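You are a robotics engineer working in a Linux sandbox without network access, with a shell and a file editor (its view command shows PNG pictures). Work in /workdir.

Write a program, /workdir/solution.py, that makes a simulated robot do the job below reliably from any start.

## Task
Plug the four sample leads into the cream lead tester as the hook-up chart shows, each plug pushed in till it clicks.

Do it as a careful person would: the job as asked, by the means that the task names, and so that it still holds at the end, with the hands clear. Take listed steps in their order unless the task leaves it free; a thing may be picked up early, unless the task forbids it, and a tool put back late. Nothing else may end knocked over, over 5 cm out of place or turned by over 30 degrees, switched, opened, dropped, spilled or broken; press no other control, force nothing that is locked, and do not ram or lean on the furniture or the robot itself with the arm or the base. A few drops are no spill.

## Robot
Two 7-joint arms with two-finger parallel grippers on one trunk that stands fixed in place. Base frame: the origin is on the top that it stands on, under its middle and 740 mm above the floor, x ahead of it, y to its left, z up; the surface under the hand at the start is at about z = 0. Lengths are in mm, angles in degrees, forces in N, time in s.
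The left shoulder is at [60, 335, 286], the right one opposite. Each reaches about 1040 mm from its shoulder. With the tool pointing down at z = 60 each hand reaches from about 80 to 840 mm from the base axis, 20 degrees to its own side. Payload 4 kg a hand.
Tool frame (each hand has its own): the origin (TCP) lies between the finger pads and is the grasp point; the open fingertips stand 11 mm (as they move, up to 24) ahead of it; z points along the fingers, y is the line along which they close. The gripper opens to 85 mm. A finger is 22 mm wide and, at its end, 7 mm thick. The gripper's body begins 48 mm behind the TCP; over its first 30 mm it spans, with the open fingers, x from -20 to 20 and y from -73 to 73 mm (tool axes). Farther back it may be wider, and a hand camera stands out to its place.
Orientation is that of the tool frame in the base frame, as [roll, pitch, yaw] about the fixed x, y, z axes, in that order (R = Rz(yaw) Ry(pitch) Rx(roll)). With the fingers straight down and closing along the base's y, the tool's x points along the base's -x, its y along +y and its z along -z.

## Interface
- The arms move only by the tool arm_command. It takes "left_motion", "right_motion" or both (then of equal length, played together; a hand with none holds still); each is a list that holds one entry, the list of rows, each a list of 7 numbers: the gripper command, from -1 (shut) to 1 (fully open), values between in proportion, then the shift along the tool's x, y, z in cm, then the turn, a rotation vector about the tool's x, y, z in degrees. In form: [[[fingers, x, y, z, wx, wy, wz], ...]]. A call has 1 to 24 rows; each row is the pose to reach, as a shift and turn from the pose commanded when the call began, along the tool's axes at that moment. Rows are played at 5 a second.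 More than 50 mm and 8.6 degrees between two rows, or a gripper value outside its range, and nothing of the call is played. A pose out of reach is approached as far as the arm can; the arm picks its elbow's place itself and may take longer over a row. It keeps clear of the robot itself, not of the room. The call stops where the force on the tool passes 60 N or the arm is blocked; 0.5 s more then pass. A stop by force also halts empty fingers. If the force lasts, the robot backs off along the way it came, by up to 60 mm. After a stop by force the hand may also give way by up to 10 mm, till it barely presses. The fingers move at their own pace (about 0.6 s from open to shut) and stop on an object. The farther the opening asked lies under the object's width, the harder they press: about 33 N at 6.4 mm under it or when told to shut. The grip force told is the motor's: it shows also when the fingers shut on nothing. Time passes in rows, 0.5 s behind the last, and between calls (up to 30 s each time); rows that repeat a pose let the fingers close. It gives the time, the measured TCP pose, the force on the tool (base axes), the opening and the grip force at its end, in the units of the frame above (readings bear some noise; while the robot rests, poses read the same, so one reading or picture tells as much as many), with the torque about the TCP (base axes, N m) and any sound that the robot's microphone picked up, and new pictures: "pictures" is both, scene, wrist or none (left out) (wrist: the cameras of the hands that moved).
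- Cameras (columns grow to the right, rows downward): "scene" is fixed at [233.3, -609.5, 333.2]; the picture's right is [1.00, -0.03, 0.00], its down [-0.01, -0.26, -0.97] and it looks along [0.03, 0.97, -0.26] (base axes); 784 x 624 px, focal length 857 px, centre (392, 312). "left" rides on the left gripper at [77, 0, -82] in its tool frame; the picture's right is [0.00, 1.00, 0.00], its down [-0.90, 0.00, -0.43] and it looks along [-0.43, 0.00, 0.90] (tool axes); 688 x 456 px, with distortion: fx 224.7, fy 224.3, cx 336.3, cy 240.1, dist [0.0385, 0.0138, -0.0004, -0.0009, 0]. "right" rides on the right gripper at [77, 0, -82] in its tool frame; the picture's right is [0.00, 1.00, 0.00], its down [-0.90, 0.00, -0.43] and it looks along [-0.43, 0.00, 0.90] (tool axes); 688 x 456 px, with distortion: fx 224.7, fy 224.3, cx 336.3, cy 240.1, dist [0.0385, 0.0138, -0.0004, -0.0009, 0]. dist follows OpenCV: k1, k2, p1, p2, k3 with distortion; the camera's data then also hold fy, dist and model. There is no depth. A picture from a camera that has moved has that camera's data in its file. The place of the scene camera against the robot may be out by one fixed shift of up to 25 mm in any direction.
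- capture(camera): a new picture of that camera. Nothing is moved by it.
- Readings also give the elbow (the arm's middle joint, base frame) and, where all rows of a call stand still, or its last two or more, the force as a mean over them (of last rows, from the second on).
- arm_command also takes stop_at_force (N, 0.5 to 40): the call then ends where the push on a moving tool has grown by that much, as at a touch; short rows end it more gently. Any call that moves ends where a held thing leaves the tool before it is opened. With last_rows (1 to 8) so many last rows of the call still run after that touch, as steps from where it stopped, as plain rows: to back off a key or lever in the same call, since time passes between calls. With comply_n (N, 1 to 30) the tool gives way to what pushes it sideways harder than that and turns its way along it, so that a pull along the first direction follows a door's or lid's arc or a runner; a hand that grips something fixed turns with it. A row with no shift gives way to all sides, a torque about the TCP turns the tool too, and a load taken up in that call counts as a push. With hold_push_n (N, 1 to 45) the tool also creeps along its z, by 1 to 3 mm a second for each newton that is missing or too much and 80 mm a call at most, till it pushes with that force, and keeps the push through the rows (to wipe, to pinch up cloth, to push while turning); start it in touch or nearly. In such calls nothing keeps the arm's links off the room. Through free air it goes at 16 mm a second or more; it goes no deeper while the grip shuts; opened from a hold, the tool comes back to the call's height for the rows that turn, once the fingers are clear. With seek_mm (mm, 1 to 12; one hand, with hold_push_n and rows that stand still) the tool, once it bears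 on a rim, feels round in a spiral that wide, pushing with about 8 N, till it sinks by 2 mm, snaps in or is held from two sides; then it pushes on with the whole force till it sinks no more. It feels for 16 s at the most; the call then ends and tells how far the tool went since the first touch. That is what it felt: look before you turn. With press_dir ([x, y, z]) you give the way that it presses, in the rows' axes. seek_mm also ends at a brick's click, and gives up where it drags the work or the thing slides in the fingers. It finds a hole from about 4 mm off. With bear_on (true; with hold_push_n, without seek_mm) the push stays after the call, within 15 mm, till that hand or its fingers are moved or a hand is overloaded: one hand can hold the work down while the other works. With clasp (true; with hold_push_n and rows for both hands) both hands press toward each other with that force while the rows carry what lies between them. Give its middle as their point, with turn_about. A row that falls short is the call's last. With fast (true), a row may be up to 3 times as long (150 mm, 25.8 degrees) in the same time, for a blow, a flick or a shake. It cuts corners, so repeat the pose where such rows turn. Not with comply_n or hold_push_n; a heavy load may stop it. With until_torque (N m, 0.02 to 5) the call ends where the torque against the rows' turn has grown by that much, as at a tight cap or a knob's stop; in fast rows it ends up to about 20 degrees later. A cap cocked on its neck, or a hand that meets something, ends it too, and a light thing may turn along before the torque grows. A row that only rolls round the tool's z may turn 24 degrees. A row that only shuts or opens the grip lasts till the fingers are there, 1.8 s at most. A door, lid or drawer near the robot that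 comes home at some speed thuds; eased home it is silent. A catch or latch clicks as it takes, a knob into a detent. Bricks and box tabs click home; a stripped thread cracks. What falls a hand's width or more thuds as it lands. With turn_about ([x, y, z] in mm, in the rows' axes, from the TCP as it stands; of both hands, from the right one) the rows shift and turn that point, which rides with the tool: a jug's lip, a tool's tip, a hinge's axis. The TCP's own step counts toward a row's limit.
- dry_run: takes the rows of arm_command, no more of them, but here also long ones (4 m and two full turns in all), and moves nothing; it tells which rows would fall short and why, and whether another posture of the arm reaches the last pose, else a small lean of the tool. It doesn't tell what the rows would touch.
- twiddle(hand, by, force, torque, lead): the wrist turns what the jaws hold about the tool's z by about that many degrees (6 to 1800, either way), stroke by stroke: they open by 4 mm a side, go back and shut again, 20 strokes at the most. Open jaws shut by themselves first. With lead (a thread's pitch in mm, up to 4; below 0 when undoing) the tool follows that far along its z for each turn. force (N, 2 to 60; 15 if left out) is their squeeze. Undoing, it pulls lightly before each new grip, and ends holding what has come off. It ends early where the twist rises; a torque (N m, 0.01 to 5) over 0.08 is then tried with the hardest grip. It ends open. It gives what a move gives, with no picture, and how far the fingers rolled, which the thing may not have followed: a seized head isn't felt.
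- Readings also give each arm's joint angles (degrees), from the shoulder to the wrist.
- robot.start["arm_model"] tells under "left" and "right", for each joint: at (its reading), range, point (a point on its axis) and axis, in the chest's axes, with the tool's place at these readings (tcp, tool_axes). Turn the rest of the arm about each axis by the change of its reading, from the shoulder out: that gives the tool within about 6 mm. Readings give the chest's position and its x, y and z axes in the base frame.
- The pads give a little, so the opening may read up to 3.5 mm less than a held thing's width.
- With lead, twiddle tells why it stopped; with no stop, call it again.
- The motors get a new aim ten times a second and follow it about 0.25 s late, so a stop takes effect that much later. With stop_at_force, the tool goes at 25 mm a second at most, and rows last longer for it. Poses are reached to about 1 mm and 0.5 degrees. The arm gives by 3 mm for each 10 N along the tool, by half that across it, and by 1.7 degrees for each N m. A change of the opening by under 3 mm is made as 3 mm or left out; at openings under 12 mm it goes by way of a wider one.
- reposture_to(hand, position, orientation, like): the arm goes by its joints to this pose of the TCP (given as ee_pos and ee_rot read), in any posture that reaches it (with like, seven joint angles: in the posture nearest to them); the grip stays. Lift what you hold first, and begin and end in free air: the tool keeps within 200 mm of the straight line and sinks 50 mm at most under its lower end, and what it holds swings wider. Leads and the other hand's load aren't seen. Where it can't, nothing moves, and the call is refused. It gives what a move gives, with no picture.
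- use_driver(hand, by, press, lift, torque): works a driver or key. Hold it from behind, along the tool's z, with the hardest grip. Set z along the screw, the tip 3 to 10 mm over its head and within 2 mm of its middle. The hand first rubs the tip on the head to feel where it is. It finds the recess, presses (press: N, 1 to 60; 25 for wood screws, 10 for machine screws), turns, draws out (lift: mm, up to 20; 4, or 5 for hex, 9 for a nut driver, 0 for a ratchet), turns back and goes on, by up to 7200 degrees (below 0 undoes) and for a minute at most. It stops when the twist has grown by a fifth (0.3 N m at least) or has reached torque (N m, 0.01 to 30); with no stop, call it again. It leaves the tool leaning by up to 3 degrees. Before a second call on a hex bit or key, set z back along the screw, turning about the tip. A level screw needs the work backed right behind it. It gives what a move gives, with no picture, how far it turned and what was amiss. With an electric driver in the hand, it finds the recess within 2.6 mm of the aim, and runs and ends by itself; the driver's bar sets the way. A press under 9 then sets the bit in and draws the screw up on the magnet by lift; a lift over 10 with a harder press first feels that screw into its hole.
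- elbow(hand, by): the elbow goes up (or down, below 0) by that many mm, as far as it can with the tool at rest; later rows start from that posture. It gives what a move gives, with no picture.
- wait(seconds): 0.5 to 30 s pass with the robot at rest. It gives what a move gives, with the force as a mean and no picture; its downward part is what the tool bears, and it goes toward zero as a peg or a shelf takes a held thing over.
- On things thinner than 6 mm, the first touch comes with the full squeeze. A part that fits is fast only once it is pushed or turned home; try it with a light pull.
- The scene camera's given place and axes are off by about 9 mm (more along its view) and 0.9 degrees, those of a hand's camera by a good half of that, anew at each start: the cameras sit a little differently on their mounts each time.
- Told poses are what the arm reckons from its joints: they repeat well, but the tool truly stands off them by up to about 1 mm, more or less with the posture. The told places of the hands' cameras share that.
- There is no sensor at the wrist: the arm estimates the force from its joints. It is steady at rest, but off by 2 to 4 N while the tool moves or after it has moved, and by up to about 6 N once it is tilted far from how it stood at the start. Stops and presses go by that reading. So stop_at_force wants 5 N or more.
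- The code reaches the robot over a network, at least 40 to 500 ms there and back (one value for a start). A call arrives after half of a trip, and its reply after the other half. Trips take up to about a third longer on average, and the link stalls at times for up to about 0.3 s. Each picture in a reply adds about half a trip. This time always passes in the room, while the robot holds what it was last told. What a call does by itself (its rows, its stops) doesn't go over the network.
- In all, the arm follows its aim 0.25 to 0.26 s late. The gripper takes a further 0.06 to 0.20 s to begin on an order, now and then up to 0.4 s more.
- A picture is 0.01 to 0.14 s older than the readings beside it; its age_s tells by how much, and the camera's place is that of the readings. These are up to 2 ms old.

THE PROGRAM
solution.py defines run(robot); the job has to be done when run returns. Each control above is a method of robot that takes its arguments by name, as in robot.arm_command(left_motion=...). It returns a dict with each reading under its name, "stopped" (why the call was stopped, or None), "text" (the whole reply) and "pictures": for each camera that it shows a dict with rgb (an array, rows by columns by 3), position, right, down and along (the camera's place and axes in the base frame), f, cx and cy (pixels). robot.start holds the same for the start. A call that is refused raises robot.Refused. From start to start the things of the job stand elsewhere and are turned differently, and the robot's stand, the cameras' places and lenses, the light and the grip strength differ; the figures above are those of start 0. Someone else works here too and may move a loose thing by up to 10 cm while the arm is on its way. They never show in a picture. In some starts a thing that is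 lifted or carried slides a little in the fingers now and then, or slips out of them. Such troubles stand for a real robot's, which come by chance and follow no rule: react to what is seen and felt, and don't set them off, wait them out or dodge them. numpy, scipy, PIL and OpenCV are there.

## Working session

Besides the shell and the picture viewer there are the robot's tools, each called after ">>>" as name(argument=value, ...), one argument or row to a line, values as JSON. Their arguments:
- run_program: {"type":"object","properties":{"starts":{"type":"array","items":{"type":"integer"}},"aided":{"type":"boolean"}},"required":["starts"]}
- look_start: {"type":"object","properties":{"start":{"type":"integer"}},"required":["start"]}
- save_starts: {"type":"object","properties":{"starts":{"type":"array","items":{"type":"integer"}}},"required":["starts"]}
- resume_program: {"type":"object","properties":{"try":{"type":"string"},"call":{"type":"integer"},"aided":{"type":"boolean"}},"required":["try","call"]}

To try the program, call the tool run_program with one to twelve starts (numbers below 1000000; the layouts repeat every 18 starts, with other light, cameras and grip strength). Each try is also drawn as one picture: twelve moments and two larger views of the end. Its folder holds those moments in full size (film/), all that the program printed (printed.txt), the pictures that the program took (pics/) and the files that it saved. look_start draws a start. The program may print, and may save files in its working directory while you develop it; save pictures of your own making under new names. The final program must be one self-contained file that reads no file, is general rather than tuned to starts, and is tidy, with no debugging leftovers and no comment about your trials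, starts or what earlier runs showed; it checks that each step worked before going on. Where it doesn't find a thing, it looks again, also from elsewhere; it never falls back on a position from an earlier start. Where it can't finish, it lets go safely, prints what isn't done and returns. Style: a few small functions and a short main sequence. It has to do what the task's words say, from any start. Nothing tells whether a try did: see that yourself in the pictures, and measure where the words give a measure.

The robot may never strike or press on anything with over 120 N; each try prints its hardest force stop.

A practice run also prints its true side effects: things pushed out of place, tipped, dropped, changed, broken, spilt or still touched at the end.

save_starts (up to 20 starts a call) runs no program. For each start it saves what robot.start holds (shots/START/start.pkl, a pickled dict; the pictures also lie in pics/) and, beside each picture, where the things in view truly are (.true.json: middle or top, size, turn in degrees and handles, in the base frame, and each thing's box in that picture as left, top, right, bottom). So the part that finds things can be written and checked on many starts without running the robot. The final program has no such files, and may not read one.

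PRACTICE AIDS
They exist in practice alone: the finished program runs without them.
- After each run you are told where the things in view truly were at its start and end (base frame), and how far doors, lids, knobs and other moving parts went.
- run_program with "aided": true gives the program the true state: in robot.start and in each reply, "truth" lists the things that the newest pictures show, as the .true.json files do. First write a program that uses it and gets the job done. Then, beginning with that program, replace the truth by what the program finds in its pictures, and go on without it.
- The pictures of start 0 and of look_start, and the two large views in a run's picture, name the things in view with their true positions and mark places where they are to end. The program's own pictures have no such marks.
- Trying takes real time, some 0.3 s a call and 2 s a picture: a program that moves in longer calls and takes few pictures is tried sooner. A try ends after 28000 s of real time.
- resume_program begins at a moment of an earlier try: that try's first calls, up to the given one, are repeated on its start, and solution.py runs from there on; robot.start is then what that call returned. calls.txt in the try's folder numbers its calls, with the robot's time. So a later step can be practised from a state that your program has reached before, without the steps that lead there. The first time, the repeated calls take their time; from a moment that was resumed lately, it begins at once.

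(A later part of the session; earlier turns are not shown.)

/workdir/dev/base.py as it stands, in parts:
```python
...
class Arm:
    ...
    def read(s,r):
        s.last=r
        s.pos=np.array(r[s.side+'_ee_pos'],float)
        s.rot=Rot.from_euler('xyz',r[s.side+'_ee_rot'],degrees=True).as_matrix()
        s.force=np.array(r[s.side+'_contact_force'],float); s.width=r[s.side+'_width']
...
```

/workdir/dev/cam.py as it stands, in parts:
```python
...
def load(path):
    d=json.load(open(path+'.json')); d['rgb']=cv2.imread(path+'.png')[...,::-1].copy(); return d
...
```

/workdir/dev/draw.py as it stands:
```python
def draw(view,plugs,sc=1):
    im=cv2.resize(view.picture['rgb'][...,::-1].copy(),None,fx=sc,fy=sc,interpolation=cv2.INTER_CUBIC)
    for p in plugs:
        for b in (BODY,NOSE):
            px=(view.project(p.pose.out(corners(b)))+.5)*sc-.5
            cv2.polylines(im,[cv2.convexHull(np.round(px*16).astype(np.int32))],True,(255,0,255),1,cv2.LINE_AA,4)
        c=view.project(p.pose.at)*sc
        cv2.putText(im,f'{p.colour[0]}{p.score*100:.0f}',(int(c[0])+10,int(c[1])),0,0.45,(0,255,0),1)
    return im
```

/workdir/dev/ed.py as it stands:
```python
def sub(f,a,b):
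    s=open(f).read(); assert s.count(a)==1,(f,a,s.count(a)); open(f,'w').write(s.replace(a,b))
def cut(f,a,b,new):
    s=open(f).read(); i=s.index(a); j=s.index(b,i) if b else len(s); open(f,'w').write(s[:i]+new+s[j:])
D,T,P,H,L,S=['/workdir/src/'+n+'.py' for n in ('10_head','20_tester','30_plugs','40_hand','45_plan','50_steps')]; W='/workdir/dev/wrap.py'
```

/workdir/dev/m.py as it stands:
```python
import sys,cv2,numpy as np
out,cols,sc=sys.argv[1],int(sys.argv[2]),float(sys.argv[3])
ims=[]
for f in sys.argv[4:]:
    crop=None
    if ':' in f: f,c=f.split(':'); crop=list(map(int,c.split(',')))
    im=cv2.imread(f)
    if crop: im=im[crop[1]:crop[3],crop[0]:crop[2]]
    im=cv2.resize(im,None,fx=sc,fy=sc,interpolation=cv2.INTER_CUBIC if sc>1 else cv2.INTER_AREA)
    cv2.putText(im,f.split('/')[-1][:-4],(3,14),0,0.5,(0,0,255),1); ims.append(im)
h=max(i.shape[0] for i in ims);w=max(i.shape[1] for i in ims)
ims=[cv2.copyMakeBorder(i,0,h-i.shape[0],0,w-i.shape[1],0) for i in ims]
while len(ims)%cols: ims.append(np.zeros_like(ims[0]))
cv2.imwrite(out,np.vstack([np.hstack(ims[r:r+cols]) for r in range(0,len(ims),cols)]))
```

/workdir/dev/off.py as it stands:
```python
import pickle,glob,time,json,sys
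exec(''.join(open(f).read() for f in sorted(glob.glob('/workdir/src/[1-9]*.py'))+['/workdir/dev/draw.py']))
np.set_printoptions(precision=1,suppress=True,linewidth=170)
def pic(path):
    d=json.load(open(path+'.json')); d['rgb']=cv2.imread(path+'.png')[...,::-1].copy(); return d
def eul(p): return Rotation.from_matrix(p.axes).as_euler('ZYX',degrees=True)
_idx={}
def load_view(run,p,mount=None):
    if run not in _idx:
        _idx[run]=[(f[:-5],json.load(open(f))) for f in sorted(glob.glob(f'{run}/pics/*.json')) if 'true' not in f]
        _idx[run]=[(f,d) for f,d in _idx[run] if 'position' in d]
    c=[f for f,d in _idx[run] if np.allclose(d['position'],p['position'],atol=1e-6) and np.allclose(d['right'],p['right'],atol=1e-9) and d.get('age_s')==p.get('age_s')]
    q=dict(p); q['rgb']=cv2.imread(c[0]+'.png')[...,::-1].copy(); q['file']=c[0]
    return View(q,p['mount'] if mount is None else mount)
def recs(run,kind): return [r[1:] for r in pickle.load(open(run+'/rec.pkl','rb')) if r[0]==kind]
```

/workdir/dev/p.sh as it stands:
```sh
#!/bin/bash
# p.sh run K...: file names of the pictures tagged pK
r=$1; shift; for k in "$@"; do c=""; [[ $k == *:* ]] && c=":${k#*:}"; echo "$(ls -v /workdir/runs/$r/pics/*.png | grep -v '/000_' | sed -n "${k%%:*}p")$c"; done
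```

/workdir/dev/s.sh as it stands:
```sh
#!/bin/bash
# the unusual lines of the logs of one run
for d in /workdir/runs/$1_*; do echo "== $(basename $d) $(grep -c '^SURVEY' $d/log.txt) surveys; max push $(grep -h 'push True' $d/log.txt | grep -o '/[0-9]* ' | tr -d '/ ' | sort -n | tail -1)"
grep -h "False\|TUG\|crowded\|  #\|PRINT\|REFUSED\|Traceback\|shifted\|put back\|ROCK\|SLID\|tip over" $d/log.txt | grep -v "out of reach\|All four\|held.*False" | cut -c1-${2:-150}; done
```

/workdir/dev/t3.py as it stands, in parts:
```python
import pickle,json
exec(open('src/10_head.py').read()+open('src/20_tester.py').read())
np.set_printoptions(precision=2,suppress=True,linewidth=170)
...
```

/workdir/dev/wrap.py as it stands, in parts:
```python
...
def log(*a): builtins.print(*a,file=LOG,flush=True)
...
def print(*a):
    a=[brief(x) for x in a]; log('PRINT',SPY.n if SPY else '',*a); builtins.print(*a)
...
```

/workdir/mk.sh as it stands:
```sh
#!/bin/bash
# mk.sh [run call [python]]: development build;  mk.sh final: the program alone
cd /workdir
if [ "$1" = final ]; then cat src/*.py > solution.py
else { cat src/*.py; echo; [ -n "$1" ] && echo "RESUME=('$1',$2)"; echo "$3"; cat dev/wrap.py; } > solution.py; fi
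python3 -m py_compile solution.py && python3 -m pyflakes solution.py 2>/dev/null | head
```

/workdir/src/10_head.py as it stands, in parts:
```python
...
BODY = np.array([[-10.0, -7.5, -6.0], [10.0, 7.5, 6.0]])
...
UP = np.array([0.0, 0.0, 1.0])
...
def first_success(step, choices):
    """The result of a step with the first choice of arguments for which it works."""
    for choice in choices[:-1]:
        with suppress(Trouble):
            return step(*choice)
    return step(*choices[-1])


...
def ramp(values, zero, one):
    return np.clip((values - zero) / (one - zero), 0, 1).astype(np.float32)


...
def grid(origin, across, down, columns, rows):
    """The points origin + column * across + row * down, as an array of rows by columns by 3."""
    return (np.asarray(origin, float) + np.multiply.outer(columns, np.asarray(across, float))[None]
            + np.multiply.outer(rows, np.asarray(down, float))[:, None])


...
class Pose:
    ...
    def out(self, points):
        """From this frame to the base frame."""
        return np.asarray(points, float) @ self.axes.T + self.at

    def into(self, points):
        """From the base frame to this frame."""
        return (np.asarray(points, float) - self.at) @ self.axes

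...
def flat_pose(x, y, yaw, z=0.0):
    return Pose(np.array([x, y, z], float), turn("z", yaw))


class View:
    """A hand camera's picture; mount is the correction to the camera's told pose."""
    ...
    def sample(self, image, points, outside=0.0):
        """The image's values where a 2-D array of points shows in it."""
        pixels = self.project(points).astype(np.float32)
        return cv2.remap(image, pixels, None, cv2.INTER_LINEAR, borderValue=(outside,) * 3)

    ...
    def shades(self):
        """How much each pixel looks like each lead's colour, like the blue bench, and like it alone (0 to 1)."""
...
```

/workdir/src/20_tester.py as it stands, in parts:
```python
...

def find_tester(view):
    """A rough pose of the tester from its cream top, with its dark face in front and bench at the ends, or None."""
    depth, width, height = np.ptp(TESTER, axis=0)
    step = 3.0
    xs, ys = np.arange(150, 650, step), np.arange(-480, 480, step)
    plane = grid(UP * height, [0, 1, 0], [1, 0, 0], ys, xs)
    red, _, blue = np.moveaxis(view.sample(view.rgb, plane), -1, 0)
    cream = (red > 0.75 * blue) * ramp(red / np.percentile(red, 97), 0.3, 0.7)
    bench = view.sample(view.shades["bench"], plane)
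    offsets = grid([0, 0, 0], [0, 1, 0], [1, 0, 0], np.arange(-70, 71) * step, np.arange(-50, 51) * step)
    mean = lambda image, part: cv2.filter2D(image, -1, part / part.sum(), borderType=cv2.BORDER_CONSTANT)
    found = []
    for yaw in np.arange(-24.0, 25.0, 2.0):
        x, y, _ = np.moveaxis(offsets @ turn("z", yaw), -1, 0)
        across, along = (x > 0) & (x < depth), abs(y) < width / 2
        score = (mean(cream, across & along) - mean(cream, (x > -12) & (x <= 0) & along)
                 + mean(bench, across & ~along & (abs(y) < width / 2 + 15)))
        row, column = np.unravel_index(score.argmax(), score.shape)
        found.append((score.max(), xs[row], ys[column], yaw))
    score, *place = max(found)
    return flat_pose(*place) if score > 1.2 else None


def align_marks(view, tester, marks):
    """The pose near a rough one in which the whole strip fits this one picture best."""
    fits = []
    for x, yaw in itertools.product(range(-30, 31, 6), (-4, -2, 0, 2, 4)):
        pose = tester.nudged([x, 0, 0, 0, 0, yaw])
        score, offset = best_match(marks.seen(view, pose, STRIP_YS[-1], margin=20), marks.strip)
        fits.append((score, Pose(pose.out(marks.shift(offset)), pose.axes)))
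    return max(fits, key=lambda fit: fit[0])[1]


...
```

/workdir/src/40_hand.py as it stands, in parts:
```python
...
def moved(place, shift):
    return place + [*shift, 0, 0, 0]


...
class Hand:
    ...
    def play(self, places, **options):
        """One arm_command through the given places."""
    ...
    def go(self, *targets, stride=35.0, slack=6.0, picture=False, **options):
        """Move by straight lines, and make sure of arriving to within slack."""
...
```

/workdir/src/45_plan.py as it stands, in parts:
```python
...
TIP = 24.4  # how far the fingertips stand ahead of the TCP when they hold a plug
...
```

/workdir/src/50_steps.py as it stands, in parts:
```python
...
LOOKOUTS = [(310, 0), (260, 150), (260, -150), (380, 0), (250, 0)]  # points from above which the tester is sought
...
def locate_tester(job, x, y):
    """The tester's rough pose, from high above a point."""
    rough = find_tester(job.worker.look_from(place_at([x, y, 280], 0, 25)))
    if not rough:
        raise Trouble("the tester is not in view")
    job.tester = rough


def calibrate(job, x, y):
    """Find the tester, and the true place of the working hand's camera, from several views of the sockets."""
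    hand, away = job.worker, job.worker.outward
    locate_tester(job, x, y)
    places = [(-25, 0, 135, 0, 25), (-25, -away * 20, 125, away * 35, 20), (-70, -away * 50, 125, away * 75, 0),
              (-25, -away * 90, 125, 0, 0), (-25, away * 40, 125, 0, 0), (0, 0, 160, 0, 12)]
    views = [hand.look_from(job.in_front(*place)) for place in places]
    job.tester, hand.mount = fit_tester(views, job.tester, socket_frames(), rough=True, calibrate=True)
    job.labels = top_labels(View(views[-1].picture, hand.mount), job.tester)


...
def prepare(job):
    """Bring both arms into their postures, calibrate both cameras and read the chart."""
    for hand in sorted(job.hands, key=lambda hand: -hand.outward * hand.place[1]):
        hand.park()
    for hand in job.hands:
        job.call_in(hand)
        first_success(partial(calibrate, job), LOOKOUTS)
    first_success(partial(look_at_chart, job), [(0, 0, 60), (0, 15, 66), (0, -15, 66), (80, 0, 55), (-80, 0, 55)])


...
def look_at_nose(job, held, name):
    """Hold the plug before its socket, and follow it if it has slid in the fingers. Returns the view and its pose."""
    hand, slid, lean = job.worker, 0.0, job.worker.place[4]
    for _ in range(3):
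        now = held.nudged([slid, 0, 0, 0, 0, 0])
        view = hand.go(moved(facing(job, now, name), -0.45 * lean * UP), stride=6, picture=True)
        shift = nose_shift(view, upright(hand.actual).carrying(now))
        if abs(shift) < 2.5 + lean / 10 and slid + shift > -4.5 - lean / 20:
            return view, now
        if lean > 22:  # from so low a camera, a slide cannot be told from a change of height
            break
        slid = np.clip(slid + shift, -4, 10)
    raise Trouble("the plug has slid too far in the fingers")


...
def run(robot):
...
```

```bash
cd /workdir; cut -c1-200 runs/029_start80/log.txt | head -20; ls runs/029_start80/pics | grep -c png; python3 dev/m.py v/a.png 4 0.55 $(dev/p.sh 029_start80 1 2 3 4 5 6 7 8 9 10 11 12 13 14 15 16); dev/s.sh 029
```

```text
calib 12 left [447.1 -48.6   0. ] 1.0 [ 4.   1.4 -8.5  0.1  0.3  0. ] [[448.0, -48.0, 40.0]]
PRINT 50 too few sockets are in view
PRINT 54 Not done: no plug is home in socket 1, 2, 3, 4, A, B, C, D.
45
== 029_start79 11 surveys; max push 20
  grasp 5 l TUG  cost 114 [-55.8   1.1  19.1] [43.7  0.   0. ] 20.0 entry [-0. 12.] 18  0.2s
  shifted 249 [-145.  110.] spot [-145.  110.]
  grasp 6 r TUG  cost 116 [-54.7  -7.7  19.1] [56.1  0.   0. ] 20.0 entry [ 0. 12.] 18  0.5s
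  shifted 270 [-175.   70.] spot [-175.   70.]
== 029_start80 0 surveys; max push 
PRINT 50 too few sockets are in view
PRINT 54 Not done: no plug is home in socket 1, 2, 3, 4, A, B, C, D.
== 029_start81 9 surveys; max push 20
== 029_start82 15 surveys; max push 25
  push True 57 0.5/1 2.0/6 3.2/11 4.2/17 5.0/22 ROCK9.3/15 | yz [ 0.7 -0.1] [-0.1  0. ] [1.  0.7] helper [7.4, -11.5, 45.5]
  in hand p51 [  7.4   0.  -19.5] 14.8 nose 0.5 SLID 3.2 ERR [-0.9  0.6 -2.1] tilt 104 [32.0, 54.0]
  push False 181 1.3/1 2.6/5 2.9/13 3.2/20 ROCK4.2/20 4.3/26 4.7/32 13.2/23 13.7/31 15.2/41 | yz [-0.4 -0.5] [-0.2  0.5] [-1.4 -0.4] helper [7.7, 6.3,
  in hand p53 [  0.2   0.  -19.5] 14.8 nose -0.25 SLID -4.0 ERR [-0.2  0.4 -0.5] tilt 93 [37.0, 51.0]
  push False 190 0.8/4 0.9/11 1.0/18 | yz [-0.3 -0.4] [0.  0.4] [-0.6  0.1] helper [7.6, 6.1, 41.9]
  in hand p55 [  0.2   0.  -19.5] 14.8 nose 0.25 SLID -4.0 ERR [-0.9  0.1 -0.3] tilt 93 [38.0, 52.0]
  push False 206 0.3/3 2.5/7 3.9/14 4.8/18 ROCK5.3/17 5.7/24 5.8/31 6.1/37 12.1/37 12.6/42 | yz [-0.7  0.3] [-0.1 -0.5] [-4.5  2.6] helper [6.3, 5.2, 
  in hand p57 [  0.2   0.  -19.5] 14.8 nose -0.25 SLID -4.0 ERR [ 0.3  0.6 -1.1] tilt 94 [36.0, 51.0]
  push False 221 0.5/1 2.4/6 3.7/11 4.3/17 5.3/22 ROCK7.0/20 7.0/27 7.0/34 8.2/38 | yz [0.  0.1] [-0.1  0.1] [-1.7  1. ] helper [5.7, 4.8, 42.5]
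  in hand p60 [  4.2   0.  -19.5] 14.8 nose -4.75 SLID 0.0 ERR [-4.7  0.6 -1.9] tilt 93 [36.0, 50.0]
  put back 232
PRINT 232 the plug has slid too far in the fingers
  grasp 4 l TUG  cost 90 [-25.9  -2.7  16.1] [10.5  0.   0. ] 20.0 entry [0. 0.] 18 PROPPED 11 0.3s
  shifted 254 [-65.  70.] spot [-65.  70.]
  push False 291 -1.6/8 -1.4/16 | yz [0.1 0.5] [ 0.5 -0.6] [-0.1 -0. ] helper [8.4, 7.0, 42.4]
  push True 300 -0.5/6 0.5/11 2.2/17 2.9/25 ROCK7.2/16 | yz [-0.   0.5] [ 0.1 -0.1] [-0.6 -0.2] helper [8.6, 6.8, 42.7]
      # 323 arm_ ['row 10 (left hand): the held thing left the tool']
PRINT 323 the left hand did not get to its place (row 10 (left hand): the held thing left the tool)
  grasp 9 r TUG  cost 126 [-71.9   0.   19.1] [-4.5  0.   0. ] 20.0 entry [0. 0.] 18  0.2s
  shifted 414 [ -65. -170.] spot [ -65. -170.]
      # 433 arm_ ['row 9 (left hand): the held thing left the tool']
PRINT 433 the left hand did not get to its place (row 9 (left hand): the held thing left the tool)
  grasp 12 l TUG  cost 132 [-79.7  -2.8  19.1] [-37.5   0.    0. ] 20.0 entry [ 0. 12.] 18  0.2s
  shifted 490 [ -85. -170.] spot [ -85. -170.]
  in hand p135 [ 12.6   0.  -19.7] 15.2 nose 0.0 SLID 7.2 ERR [-0.2  0.1 -0.4] tilt 90 [39.0, 51.0]
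== 029_start86 12 surveys; max push 20
  grasp 2 l TUG  cost 102 [-40.    0.   19.1] [5.4 0.  0. ] 20.0 entry [ -0. -12.] 17  0.3s
  shifted 109 [-65. -20.] spot [-65. -20.]
  grasp 3 l SQ crowded cost 46 [-10.6   2.1  24.1] [-0.9 22.7  3.5] 27 entry [-0. 12.] 18  0.4s
  shifted 138 [-105.   60.] spot [-105.   60.]
      # 139 arm_ ['row 3 (left hand): touch']
      # 141 arm_ ['row 8 (left hand): touch']
      # 143 arm_ ['row 6 (left hand): touch']
      # 145 arm_ ['row 7 (left hand): touch']
  push True 292 0.5/0 1.8/4 2.6/8 3.8/12 4.5/16 5.3/20 ROCK9.5/18 | yz [0.4 0.5] [-0.4  0.1] [0.6 0.6] helper [10.9, -0.9, 44.0]
  grasp 8 l TUG  cost 138 [-87.7  -2.2  19.1] [12.7  0.   0. ] 20.0 entry [0. 0.] 17  0.2s
  shifted 312 [-65. 200.] spot [-65. 200.]
== 029_start88 10 surveys; max push 21
  grasp 3 r TUG  cost 138 [-42.7   2.4  14.3] [-100.6    0.     0. ] 20.0 entry [0. 0.] 18 PROPPED 13 0.5s
  shifted 153 [-175.  -60.] spot [-175.  -60.]
      # 156 arm_ ['row 6 (right hand): touch']
  push True 351 -0.2/1 1.8/7 3.1/13 4.2/19 ROCK8.0/11 | yz [0.1 0.1] [-0.3  0.2] [-0.3  1.1] helper [8.2, 8.0, 44.3]
== 029_start89 10 surveys; max push 19
  push True 138 0.6/2 2.8/9 3.9/14 5.3/19 ROCK8.6/14 | yz [-0.1  0.4] [-0.2 -0.1] [-0.4  0.5] helper [9.0, 5.6, 41.8]
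  push True 180 0.4/2 1.9/7 3.5/14 4.8/18 ROCK7.3/14 8.8/16 | yz [-0.2  0.9] [-0.4  0. ] [-0.4  1. ] helper [8.5, 2.5, 46.6]
      # 268 arm_ ['row 6 (right hand): touch']
  grasp 6 r TUG  cost 116 [-40.   -0.   19.1] [40.8  0.   0. ] 20.0 entry [0. 0.] 18  0.2s
  shifted 284 [ -75. -170.] spot [ -75. -170.]
      # 287 arm_ ['row 10 (right hand): touch']
== 029_start91 9 surveys; max push 20
      # 208 arm_ ['row 15 (right hand): touch']
      # 210 arm_ ['row 5 (right hand): touch']
      # 326 arm_ ['row 5 (right hand): touch']
== 029_start95 12 surveys; max push 21
  in hand p37 [ 11.1   0.  -25.9] 14.8 nose 0.75 SLID 6.5 ERR [ 1.6 -0.5  0.6] tilt 90 [32.0, 45.0]
  grasp 3 r TUG  cost 118 [-43.2   2.3  15.1] [-73.7   0.    0. ] 20.0 entry [0. 0.] 18 PROPPED 16 0.5s
  shifted 149 [-155.  -70.] spot [-155.  -70.]
  grasp 5 r TUG  cost 114 [-55.8  -2.2  19.1] [32.5  0.   0. ] 20.0 entry [-24.  -0.] 18  0.4s
  shifted 207 [-175.   70.] spot [-175.   70.]
  grasp 6 r SQ crowded cost 27 [-8.  -2.  19.7] [29.1  0.   0. ] 27 entry [-12.   0.] 18  0.3s
  grasp 7 l TUG  cost 116 [-39.9   1.1  19.1] [55.  0.  0.] 20.0 entry [-24.   0.] 18  0.4s
  shifted 270 [-175.   30.] spot [-175.   30.]
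  push True 345 0.5/3 2.5/7 4.0/14 5.0/21 ROCK8.9/14 | yz [0.4 0.1] [-0.5  0.4] [0.1 1. ] helper [6.9, -9.7, 42.0]
== 029_start97 11 surveys; max push 21
  push True 101 1.3/1 2.0/8 3.9/11 4.6/17 6.0/21 ROCK10.9/14 | yz [ 0.2 -0.1] [-0.6  0.5] [-0.3  0.9] helper [6.8, 12.8, 40.1]
  in hand p46 [  4.9  -0.  -19.6] 14.9 nose -7.5 SLID 0.0 ERR [  0.3   0.6 -11.5] tilt 108 [22.0, 46.0]
      # 140 arm_ ['row 9 (right hand): touch']
  put back 142
PRINT 142 the plug has slid too far in the fingers
  push True 220 0.4/-1 3.2/5 4.3/9 5.0/14 6.0/21 ROCK11.1/13 | yz [-0.5  0.6] [ 0.2 -0.2] [0.  0.7] helper [6.0, 12.3, 40.1]
  grasp 6 l TUG  cost 120 [-63.8   1.7  19.1] [44.6  0.   0. ] 20.0 entry [-0. 12.] 17  0.2s
  shifted 282 [-135.  120.] spot [-135.  120.]
      # 329 arm_ ['row 4 (left hand): touch']
```

View /workdir/v/a.png

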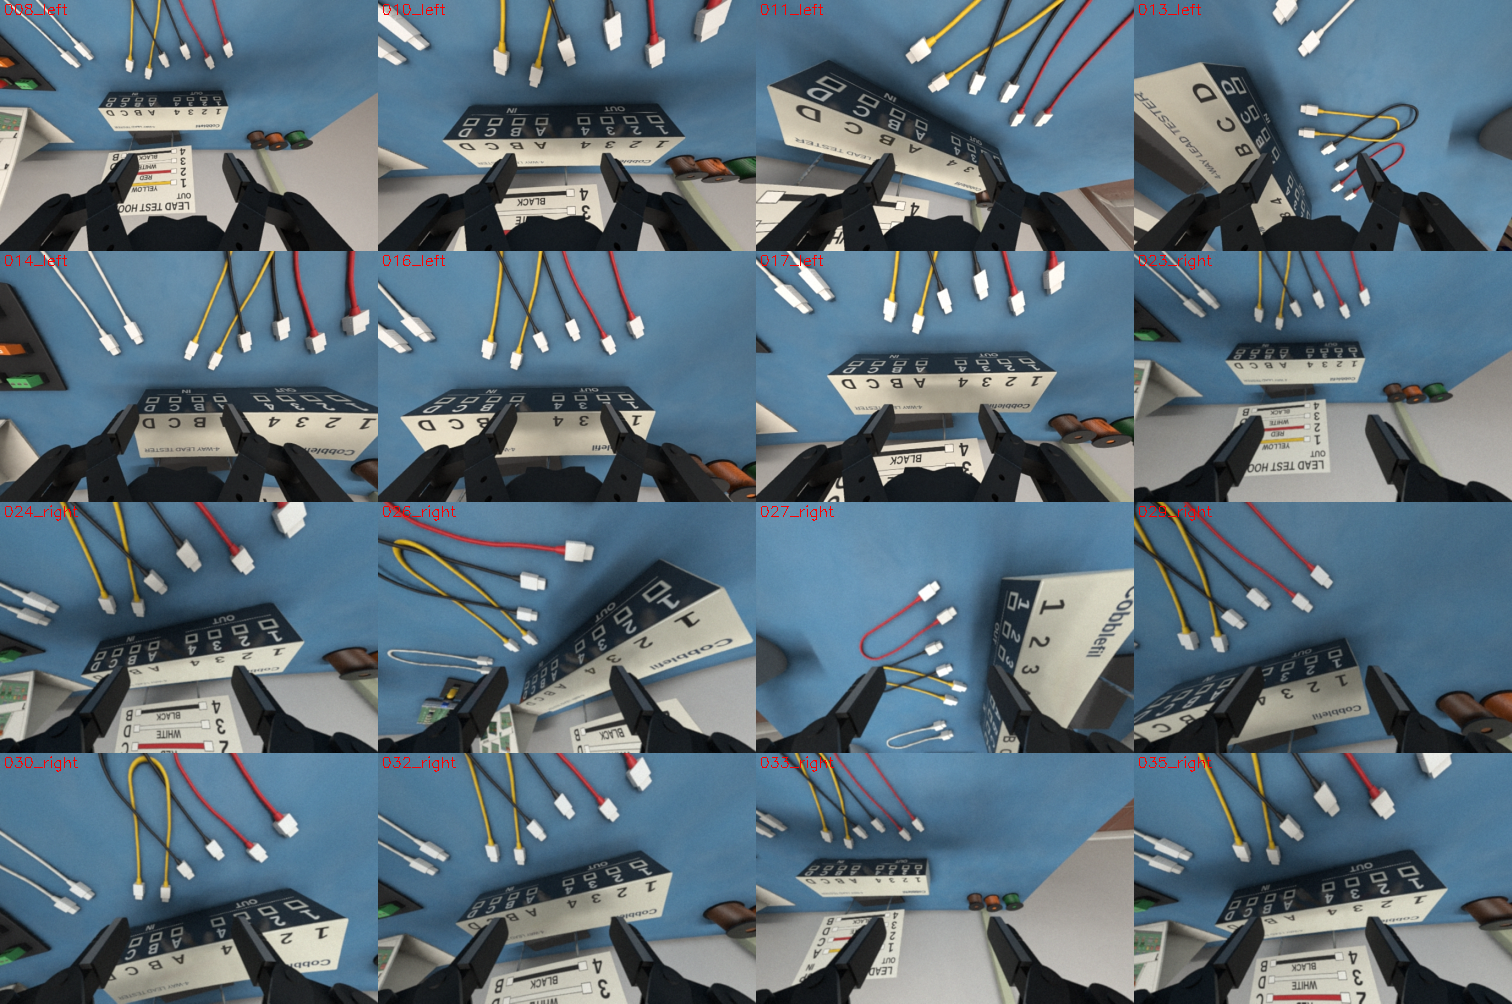

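```bash
cd /workdir && cat > dev/t34.py <<'E'
exec(open('dev/off.py').read())
ims=[]
for k in ('008_left','023_right','033_right'):
    v=View(pic('runs/029_start80/pics/'+k)); T=find_tester(v); print(k,T and (T.at,T.yaw))
    xs, ys = np.arange(150, 650, 3.), np.arange(-480, 480, 3.)
    plane = grid(UP * 80, [0, 1, 0], [1, 0, 0], ys, xs); rgb=v.sample(v.rgb, plane)
    red, _, blue = np.moveaxis(rgb, -1, 0)
    cream = (red > 0.75 * blue) * ramp(red / np.percentile(red, 97), 0.3, 0.7)
    gg=lambda s: cv2.cvtColor((255*s).astype(np.uint8),cv2.COLOR_GRAY2BGR)
    a=[rgb[...,::-1].astype(np.uint8).copy(),gg(cream),gg(v.sample(v.shades['bench'],plane))]
    q=T.out([[0,-165,0],[0,165,0],[90,165,0],[90,-165,0]]); q=np.int32(np.c_[(q[:,1]+480)/3,(q[:,0]-150)/3])
    for i in a: cv2.polylines(i,[q],True,(0,0,255),1)
    ims.append(np.hstack(a))
cv2.imwrite('v/a.png',cv2.resize(np.vstack(ims),None,fx=1.4,fy=1.4))
E
python3 dev/t34.py
```

```text
008_left (array([399., -54.,   0.]), np.float64(0.0))
023_right (array([366., -21.,   0.]), np.float64(-15.999999999999996))
033_right (array([372., -27.,   0.]), np.float64(-15.999999999999996))
```

View /workdir/v/a.png

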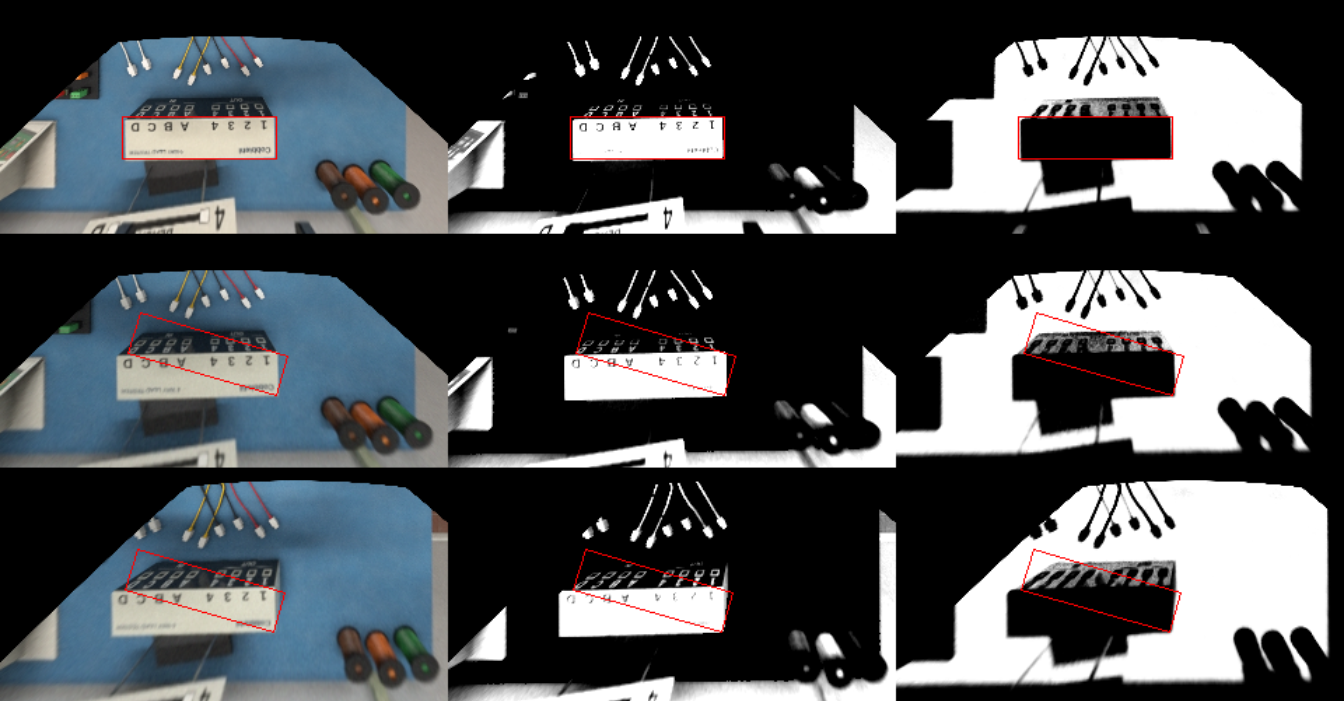

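```bash
cd /workdir && cp -r src src_029 && cat > /tmp/e.py <<'E'
exec(open('dev/ed.py').read())
sub(T,'''        across, along = (x > 0) & (x < depth), abs(y) < width / 2
        score = (mean(cream, across & along) - mean(cream, (x > -12) & (x <= 0) & along)
                 + mean(bench, across & ~along & (abs(y) < width / 2 + 15)))
''','''        across, along = (x > 0) & (x < depth), abs(y) < width / 2
        score = (2 * mean(cream, across & along) - mean(cream, (x > -15) & (x <= 0) & along)
                 + mean(bench, across & ~along & (abs(y) < width / 2 + 40)))
''')
sub(T,'''    return flat_pose(*place) if score > 1.2 else None''','''    return flat_pose(*place) if score > 2.1 else None''')
sub(S,'''def calibrate(job, x, y):
    """Find the tester, and the true place of the working hand's camera, from several views of the sockets."""
    hand, away = job.worker, job.worker.outward
    locate_tester(job, x, y)
''','''def calibrate(job, *lookout):
    """Find the tester, and the true place of the working hand's camera, from several views of the sockets."""
    hand, away = job.worker, job.worker.outward
    if lookout:
        locate_tester(job, *lookout)
''')
sub(S,'''        first_success(partial(calibrate, job), LOOKOUTS)
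''','''        first_success(partial(calibrate, job), [(), *LOOKOUTS] if job.tester else LOOKOUTS)
''')
E
python3 /tmp/e.py && cat > dev/t35.py <<'E'
src=open('dev/off.py').read(); exec(src)
import re,inspect as _i
code=open('src/20_tester.py').read(); code=code[code.index('def find_tester'):code.index('def align_marks')]
exec(re.sub(r'return flat_pose\(\*place\) if .*','return flat_pose(*place),score',code))
from multiprocessing import Pool
cv2.setNumThreads(1)
def one(run):
    out=[]; rng=np.random.default_rng(1)
    try: L=[l for l in open(run+'/log.txt') if l.startswith('calib')]
    except OSError: return []
    if not L: return []
    m=re.search(r'\[\s*(\S+)\s+(\S+)\s+0\. *\] (\S+)',L[0]); yaw=float(m[3]); true=flat_pose(float(m[1]),float(m[2]),yaw).out([-45,0,0])
    for f in sorted(glob.glob(run+'/pics/*.json')):
        d=json.load(open(f))
        if 'position' not in d or 'true' in f or '/000_' in f or int(f.split('/')[-1][:3])>70: continue
        v=View({**d,'rgb':np.zeros((2,2,3))}); tcp_z=d['position'][2]
        if not(abs(v.pose.axes[2,2]+1)<.01 and tcp_z>300): continue
        for k in range(3):
            mount=np.zeros(6) if k==0 else rng.normal(0,[3,3,5,.5,.5,.5])
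            T,s=find_tester(View(pic(f[:-5]),mount)); out.append((run[5:],f[-14:-5],k,s,*(T.at-true)[:2],T.yaw-yaw))
    return out
with Pool(2) as P: R=sum(P.map(one,sorted(glob.glob('runs/0[12]*_*')),1),[])
for k in (0,1):
    a=np.array([r[3:] for r in R if (r[2]>0)==k]); print(len(a),'score',np.percentile(a[:,0],[0,5,50]).round(2).tolist(),'max err',abs(a[:,1:]).max(0),'95',np.percentile(abs(a[:,1:]),95,axis=0))
for r in R:
    if r[3]<2.3 or abs(r[6])>3.5 or abs(r[5])>20: print(*r[:3],np.round(r[3:],2).tolist())
E
OMP_NUM_THREADS=1 python3 dev/t35.py
```

```text
Traceback (most recent call last):
  File "/workdir/dev/t35.py", line 24, in <module>
    a=np.array([r[3:] for r in R if (r[2]>0)==k]); print(len(a),'score',np.percentile(a[:,0],[0,5,50]).round(2).tolist(),'max err',abs(a[:,1:]).max(0),'95',np.percentile(abs(a[:,1:]),95,axis=0))
                                                                                      ~^^^^^
IndexError: too many indices for array: array is 1-dimensional, but 2 were indexed
```

```bash
cd /workdir && python3 -c "
import json;d=json.load(open('runs/029_start80/pics/023_right.json'));print(d['position'],d['along'])" && sed -i 's/if not(abs(v.pose.axes\[2,2\]+1)<.01 and tcp_z>300): continue/if not(.5<v.pose.axes[0,2]<.85 and tcp_z>350): continue/' dev/t35.py && OMP_NUM_THREADS=1 python3 dev/t35.py
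```

```text
[205.3, -0.3, 321.0] [0.7707, -0.0011, -0.6372]Traceback (most recent call last):
  File "/workdir/dev/t35.py", line 24, in <module>
    a=np.array([r[3:] for r in R if (r[2]>0)==k]); print(len(a),'score',np.percentile(a[:,0],[0,5,50]).round(2).tolist(),'max err',abs(a[:,1:]).max(0),'95',np.percentile(abs(a[:,1:]),95,axis=0))
                                                                                      ~^^^^^
IndexError: too many indices for array: array is 1-dimensional, but 2 were indexed
```

```bash
cd /workdir && sed -i 's/and tcp_z>350/and 315<tcp_z<327/' dev/t35.py && OMP_NUM_THREADS=1 python3 dev/t35.py
```

```text
108 score [2.47, 2.6, 2.75] max err [14.  28.6  2.5] 95 [ 8.6 10.5  1.3]
216 score [2.44, 2.58, 2.74] max err [15.3 25.6  2.5] 95 [10.6 12.3  1.5]
029_start80 033_right 0 [2.47, 5.89, -28.61, 1.0]
029_start80 063_right 1 [2.44, 11.89, -25.61, 1.0]
```

```bash
cd /workdir && sed -n '/SURVEY 3[01][0-9]/,$p' runs/029_start82/log.txt | grep -v "bear\|out of reach" | cut -c1-190 | head -48; echo; grep -B6 -A8 "nose -7.5" runs/029_start97/log.txt | cut -c1-190; grep -h "in hand" runs/02[4789]*/log.txt | grep -v SLID | grep -o "nose [-0-9.]*" | awk '{print $2}' | sort -n | uniq -c | tr -s ' ' | tr '\n' ';'
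```

```text
SURVEY 307 p84 790s [414.8 -72.8] 4.3 14AB  r(-51,214,-19) w(26,-234,-6) r(-68,172,-18) w(32,-190,-7)
 move red [-68.1 172. ] -> 2
  inspect p85 red 0.98 z6.0 [-17.7   0.    0. ] TRUE red [ 0.6  0.8 -0. ] yaw -18 tilt 90 [0.0, 12.0]
  grasp 6 l SQ  cost 0 [-5.  -0.  19.7] [-17.7  -0.    0. ] 27 entry [0. 0.] 18  0.4s
      # 323 arm_ ['row 10 (left hand): the held thing left the tool']
PRINT 323 the left hand did not get to its place (row 10 (left hand): the held thing left the tool)
SURVEY 328 p90 844s [414.8 -72.8] 4.2 14AB  w(26,-235,-5) r(-51,214,-17) r(-54,166,-14) w(31,-190,-6)
 move red [-54.2 165.5] -> 2
  inspect p91 red 0.98 z6.0 [-13.4  -0.    0. ] TRUE red [ 0.1  0.  -0. ] yaw -14 tilt 90 [0.0, 12.0]
  grasp 7 r SQ  cost 0 [-5.  -0.  19.7] [-13.4   0.    0. ] 27 entry [-12.   0.] 18  0.4s
  in hand p95 [  4.9   0.  -19.4] 14.8 nose 0.5  ERR [-0.3  0.7 -0.4] tilt 90 [39.0, 51.0]
  push True 357 0.1/3 2.2/8 3.1/12 4.3/17 8.5/17 | yz [ 0.  -0.3] [0.8 0.6] [0.1 0.4] helper [6.4, 10.3, 41.4]
SURVEY 364 p97 936s [414.8 -72.8] 4.3 124AB  w(26,-234,-5) r(-46,203,35) w(31,-190,-7)
 move red [-46.2 203.2] -> C
  inspect p98 red 0.99 z6.0 [35.6 -0.   0. ] TRUE red [ 0.6  1.  -0. ] yaw 36 tilt 90 [0.0, 12.0]
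  grasp 8 r SQ  cost 6 [-5.   2.  19.7] [35.6  0.   0. ] 27 entry [0. 0.] 18  0.4s
  in hand p102 [  5.2   0.  -20.3] 14.8 nose 1.25  ERR [ 0.3  0.5 -0.2] tilt 90 [39.0, 51.0]
  push True 394 0.3/2 2.3/7 3.8/11 7.5/13 | yz [0.7 0.2] [ 0.6 -0.6] [ 0.2 -0.2] helper [4.0, 9.1, 41.6]
SURVEY 401 p104 1030s [414.7 -73. ] 4.3 124ABC  w(26,-234,-5) w(31,-190,-6)
 move white [  31.3 -189.9] -> D
  inspect p105 white 0.99 z6.0 [-4.5 -0.   0. ] TRUE whi [ 0.3  0.5 -0. ] yaw -4 tilt 90 [0.0, 12.0]
  grasp 9 r TUG  cost 126 [-71.9   0.   19.1] [-4.5  0.   0. ] 20.0 entry [0. 0.] 18  0.2s
  held 413 [ 72.3  -0.8 -19.1] False 2.8
  shifted 414 [ -65. -170.] spot [ -65. -170.]
SURVEY 420 p110 1082s [414.3 -73.2] 4.5 124ABC  w(-65,-169,-5) w(-58,-217,-3)
 move white [ -65.5 -169.3] -> 3
  inspect p111 white 0.99 z6.0 [-4.2 -0.   0. ] TRUE whi [ 1.2  1.  -0. ] yaw -5 tilt 90 [0.0, 12.0]
  grasp 10 l SQ  cost 0 [-5.   0.  19.7] [-4.2  0.   0. ] 27 entry [0. 0.] 18  0.4s
      # 433 arm_ ['row 9 (left hand): the held thing left the tool']
PRINT 433 the left hand did not get to its place (row 9 (left hand): the held thing left the tool)
SURVEY 438 p116 1134s [414.8 -72.9] 4.2 124ABC  w(-59,-216,-2) w(-52,-171,-5)
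 move white [ -58.8 -216.4] -> D
  inspect p117 white 0.98 z6.0 [-1.9 -0.   0. ] TRUE whi [ 0.5  0.4 -0. ] yaw -2 tilt 90 [0.0, 12.0]
  grasp 11 r SQ  cost 0 [-5.  -0.  19.7] [-1.9  0.   0. ] 27 entry [0. 0.] 18  0.5s
  in hand p121 [  5.2   0.  -19.7] 14.8 nose 1.0  ERR [ 0.3  0.7 -0.2] tilt 90 [39.0, 51.0]
  push True 466 0.8/1 2.3/5 4.3/9 8.1/10 | yz [-0.1 -0. ] [0.1 0.6] [0.3 0.3] helper [2.3, 10.4, 41.4]
SURVEY 473 p123 1218s [414.6 -72.9] 4.3 124ABCD  w(-25,-175,-44)
 move white [ -24.6 -175.3] -> 3
  inspect p124 white 0.96 z6.0 [-41.5  -0.   -0. ] TRUE whi [-0.1  0.1 -0. ] yaw -41 tilt 90 [0.0, 12.0]
  grasp 12 l TUG  cost 132 [-79.7  -2.8  19.1] [-37.5   0.    0. ] 20.0 entry [ 0. 12.] 18  0.2s
  held 489 [ 80.4  -2.8 -19. ] False 3.5
  shifted 490 [ -85. -170.] spot [ -85. -170.]
SURVEY 496 p129 1280s [414.8 -72.8] 4.3 124ABCD  w(-56,-119,-8)
 move white [ -55.8 -119.2] -> 3
  inspect p130 white 0.96 z6.0 [-5.2 -0.   0. ] TRUE whi [ 0.4  0.1 -0. ] yaw -4 tilt 90 [0.0, 12.0]
  grasp 13 r SQ  cost 0 [-5.   0.  19.7] [-5.2  0.   0. ] 27 entry [-36.  -0.] 18  0.4s
  in hand p135 [ 12.6   0.  -19.7] 15.2 nose 0.0 SLID 7.2 ERR [-0.2  0.1 -0.4] tilt 90 [39.0, 51.0]
  push True 526 0.8/-0 2.7/5 4.2/9 8.4/11 | yz [-0.1 -0.4] [-0.3  0.4] [0.5 0.7] helper [6.0, 9.6, 45.1]

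  push True 101 1.3/1 2.0/8 3.9/11 4.6/17 6.0/21 ROCK10.9/14 | yz [ 0.2 -0.1] [-0.6  0.5] [-0.3  0.9] helper [6.8, 12.8, 40.1]
SURVEY 108 p39 291s [414.6 -51.5] 2.6 1A  r(49,291,22) w(-154,-49,-3) r(65,249,26) b(-66,101,-4) w(-150,-5,-3) b(-58,144,-6|80)
 move white [-153.6  -48.6] -> D
  inspect p40 white 0.98 z6.0 [-3.1  0.   0. ] TRUE whi [ 0.3  0.5 -0. ] yaw -3 tilt 90 [0.0, 12.0]
  grasp 2 r SQ  cost 0 [-5.  -0.  19.7] [-3.1 -0.   0. ] 27 entry [0. 0.] 18  0.6s
  bear [ 0.7  0.9 -0.7] [ 5.6 11.2 38.6]
  in hand p46 [  4.9  -0.  -19.6] 14.9 nose -7.5 SLID 0.0 ERR [  0.3   0.6 -11.5] tilt 108 [22.0, 46.0]
      # 140 arm_ ['row 9 (right hand): touch']
  put back 142
PRINT 142 the plug has slid too far in the fingers
      # 149 arm_ ['left hand out of reach, approached as far as the arm can: row 4 (row 4: joint 4 at its end (1 is at the shoulder); short by 15.0 mm and 2.0 degrees)']
SURVEY 146 p50 395s [414.7 -50.2] 2.6 1A  r(64,249,22) r(49,290,23) b(-66,100,-6) w(-152,-49,2) w(-146,-14,3) b(-59,144,-6|86)
 move white [-145.6  -13.9] -> 3
  inspect p51 white 0.99 z6.0 [ 1.1 -0.   0. ] TRUE whi [ 0.4 -0.9 -0. ] yaw 1 tilt 90 [0.0, 12.0]
  grasp 3 l SQ  cost 0 [-5.   0.  19.7] [1.1 0.  0. ] 27 entry [-12.   0.] 18  0.5s
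 1 -11.75; 1 -5.0; 1 -3.25; 2 -2.25; 1 -1.75; 1 -1.5; 8 -1.0; 18 -0.75; 22 -0.5; 46 -0.25; 49 0.0; 34 0.25; 31 0.5; 10 0.75; 8 1.0; 4 1.25; 7 1.5; 1 1.75; 1 3.5; 1 8.5;
```

View /workdir/runs/029_start82/film.png

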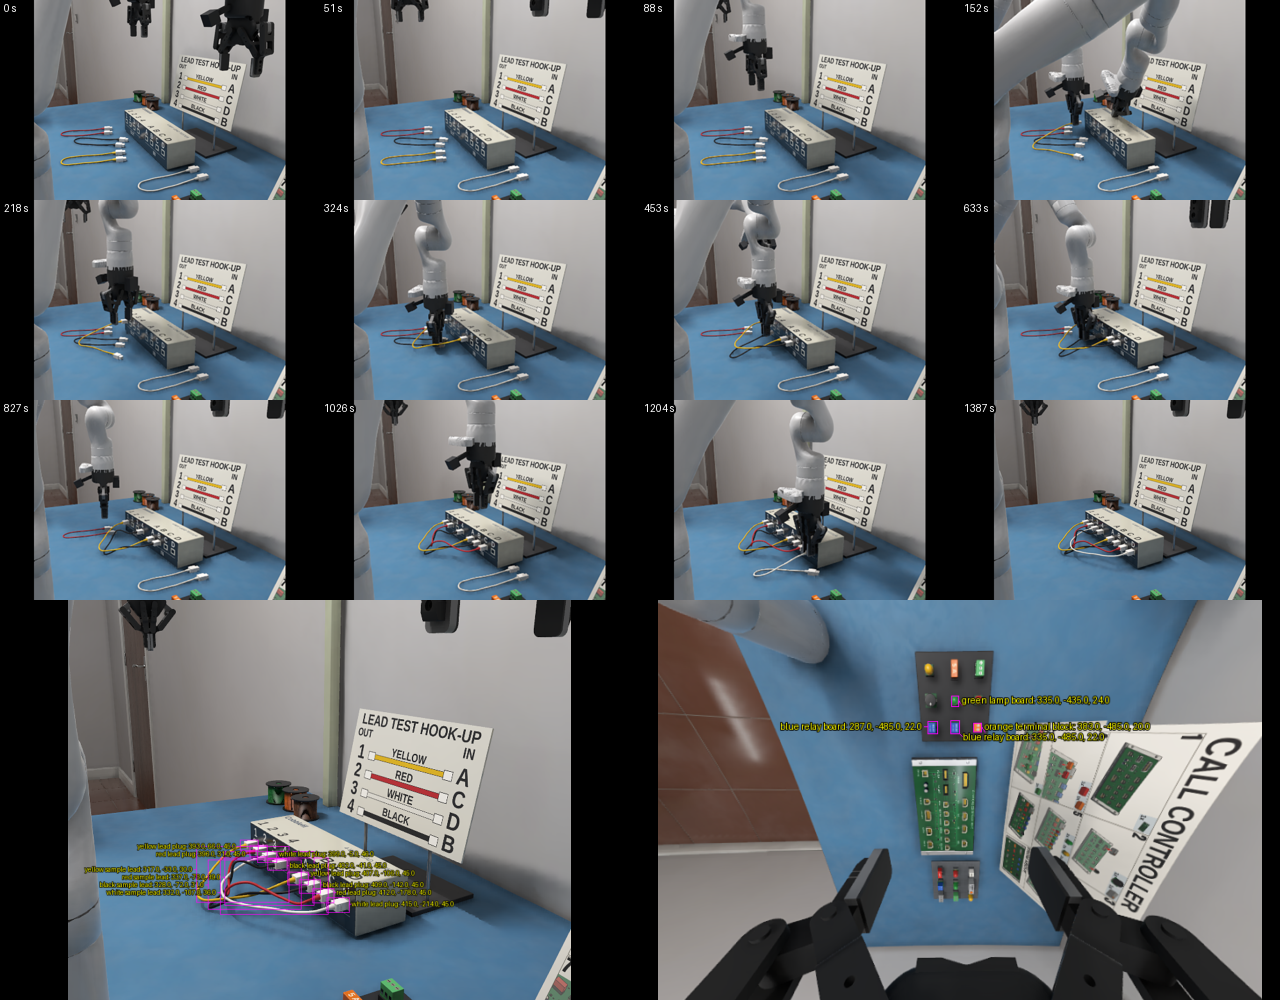

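```bash
cd /workdir && cat > /tmp/e.py <<'E'
exec(open('dev/ed.py').read())
sub(S,'''    hand, slid, lean = job.worker, 0.0, job.worker.place[4]
''','''    hand, slid, lean = job.worker, 0.0, job.worker.place[4]
    spare = BODY[1, 0] - held.into([11, 0, -TIP])[0]  # the body has to reach the face before the fingertips do
''')
sub(S,'''        if abs(shift) < 2.5 + lean / 10 and slid + shift > -4.5 - lean / 20:''','''        if abs(shift) < 2.5 + lean / 10 and spare + slid + shift > -0.7 - lean / 20:''')
sub(S,'''        slid = np.clip(slid + shift, -4, 10)''','''        slid = np.clip(slid + shift, -spare, 10)''')
E
python3 /tmp/e.py; grep -n "SURVEY" runs/029_start91/log.txt | cut -c1-120; cat > /tmp/patch.py <<'E'
LIMIT=3
_push0=push; CUT=[1]
def push(job,start):
    if not CUT: return _push0(job,start)
    CUT.pop(); h=job.worker; a=job.tester.axes[:,0]
    h.go(moved(start,-2*a),stride=10,slack=12); h.go(start+0.8*(h.place-h.actual),slack=12)
    h.go(moved(h.place,10*a),stride=3,slack=20); h.play([(h.place+h.actual)/2,h.actual,h.actual]); return True
E

```

```text
4:SURVEY 23 p17 80s [397.8 -22.7] -0.7   r(-56,126,39) r(-85,160,40) w(-41,-158,8) b(-52,54,-10) y(-52,-69,7) w(-33,-202
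11:SURVEY 60 p24 182s [398.3 -22.3] -0.8 1  y(-67,-28,-53) w(-40,-158,8) b(-52,54,-9) w(-33,-202,8) r(-84,161,40) b(-56,
18:SURVEY 99 p31 286s [397.8 -22.8] -0.7 1A  r(-84,161,41) b(-52,54,-11) w(-41,-158,8) w(-33,-202,7) b(-56,21,-10) r(-57
25:SURVEY 136 p38 383s [397.8 -22.8] -0.7 1AB  r(-84,161,40) w(-41,-158,8) w(-34,-202,6) b(-18,47,-24|88) r(-57,126,46|8
32:SURVEY 172 p45 480s [397.9 -22.9] -0.7 14AB  r(-84,161,40) w(-41,-158,8) w(-34,-202,6) r(-57,126,46|81)
41:SURVEY 212 p52 596s [398. -23.] -0.7 14ABC  r(-60,87,38|88) w(-41,-158,8) w(-34,-202,7)
48:SURVEY 251 p59 698s [398.5 -22.4] -0.8 124ABC  w(-40,-158,9) w(-33,-202,8)
55:SURVEY 288 p66 800s [398.4 -22.4] -0.8 1234ABC  w(-86,-87,-58)
63:SURVEY 328 p73 900s [397.8 -22.8] -0.7 1234ABCD  
```

```bash
cd /workdir && ./mk.sh 029_start91 288 "" && cat /tmp/patch.py >> solution.py && python3 -m py_compile solution.py
```

```text
(no output)
```

>>> resume_program(
  try="029_start91",
  call=288,
  aided=true,
)

```text
start 91: the program ran to its end; ended at 900 s after 40 calls; force stops 0; side effects: none; picture: runs/030_start91/film.png
truly, at the start (base frame, mm): red sample lead middle [256.0, 61.0, 4.0]; red lead plug middle [314.0, 138.0, 6.0], turned -52.0 degrees; red lead plug middle [343.0, 104.0, 6.0], turned -49.0 degrees; black sample lead middle [251.0, 30.0, 5.0]; black lead plug middle [345.0, 32.0, 7.0], turned -100.0 degrees; black lead plug middle [341.0, -1.0, 6.0], turned -98.0 degrees; yellow sample lead middle [248.0, -80.0, 3.0]; yellow lead plug middle [340.0, -48.0, 6.0], turned -84.0 degrees; yellow lead plug middle [344.0, -92.0, 6.0], turned -84.0 degrees; white sample lead middle [265.0, -217.0, 3.0]; white lead plug middle [354.0, -181.0, 6.0], turned -81.0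 degrees; white lead plug middle [361.0, -224.0, 6.0], turned -81.0 degrees; cream lead tester middle [443.0, -24.0, 40.0], turned -91.0 degrees; hook-up chart middle [618.0, -32.0, 140.0], turned -75.0 degrees; green terminal block middle [383.0, -335.0, 20.0], turned -90.0 degrees; orange fuse carrier middle [335.0, -335.0, 20.0], turned -90.0 degrees
truly, at the end (base frame, mm): red sample lead middle [314.0, -20.0, 31.0]; red lead plug middle [389.0, 82.0, 45.0], turned -90.0 degrees; red lead plug middle [386.0, -128.0, 45.0], turned -92.0 degrees; black sample lead middle [304.0, -20.0, 25.0]; black lead plug middle [388.0, 10.0, 45.0], turned -91.0 degrees; black lead plug middle [386.0, -91.0, 45.0], turned -93.0 degrees; yellow sample lead middle [305.0, 23.0, 27.0]; yellow lead plug middle [388.0, 117.0, 45.0], turned -88.0 degrees; yellow lead plug middle [387.0, -56.0, 45.0], turned -90.0 degrees; white sample lead middle [308.0, -57.0, 33.0]; white lead plug middle [388.0, 46.0, 45.0], turned -90.0 degrees; white lead plug middle [380.0, -164.0, 45.0], turned -91.0 degrees; blue relay board middle [335.0, -435.0, 22.0], turned -90.0 degrees; blue relay board middle [287.0, -435.0, 22.0], turned -90.0 degrees; orange terminal block middle [383.0, -435.0, 20.0], turned -90.0 degrees; green controller board middle [310.0, -640.0, 16.0], turned -90.0 degrees
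All four leads are plugged in.
```

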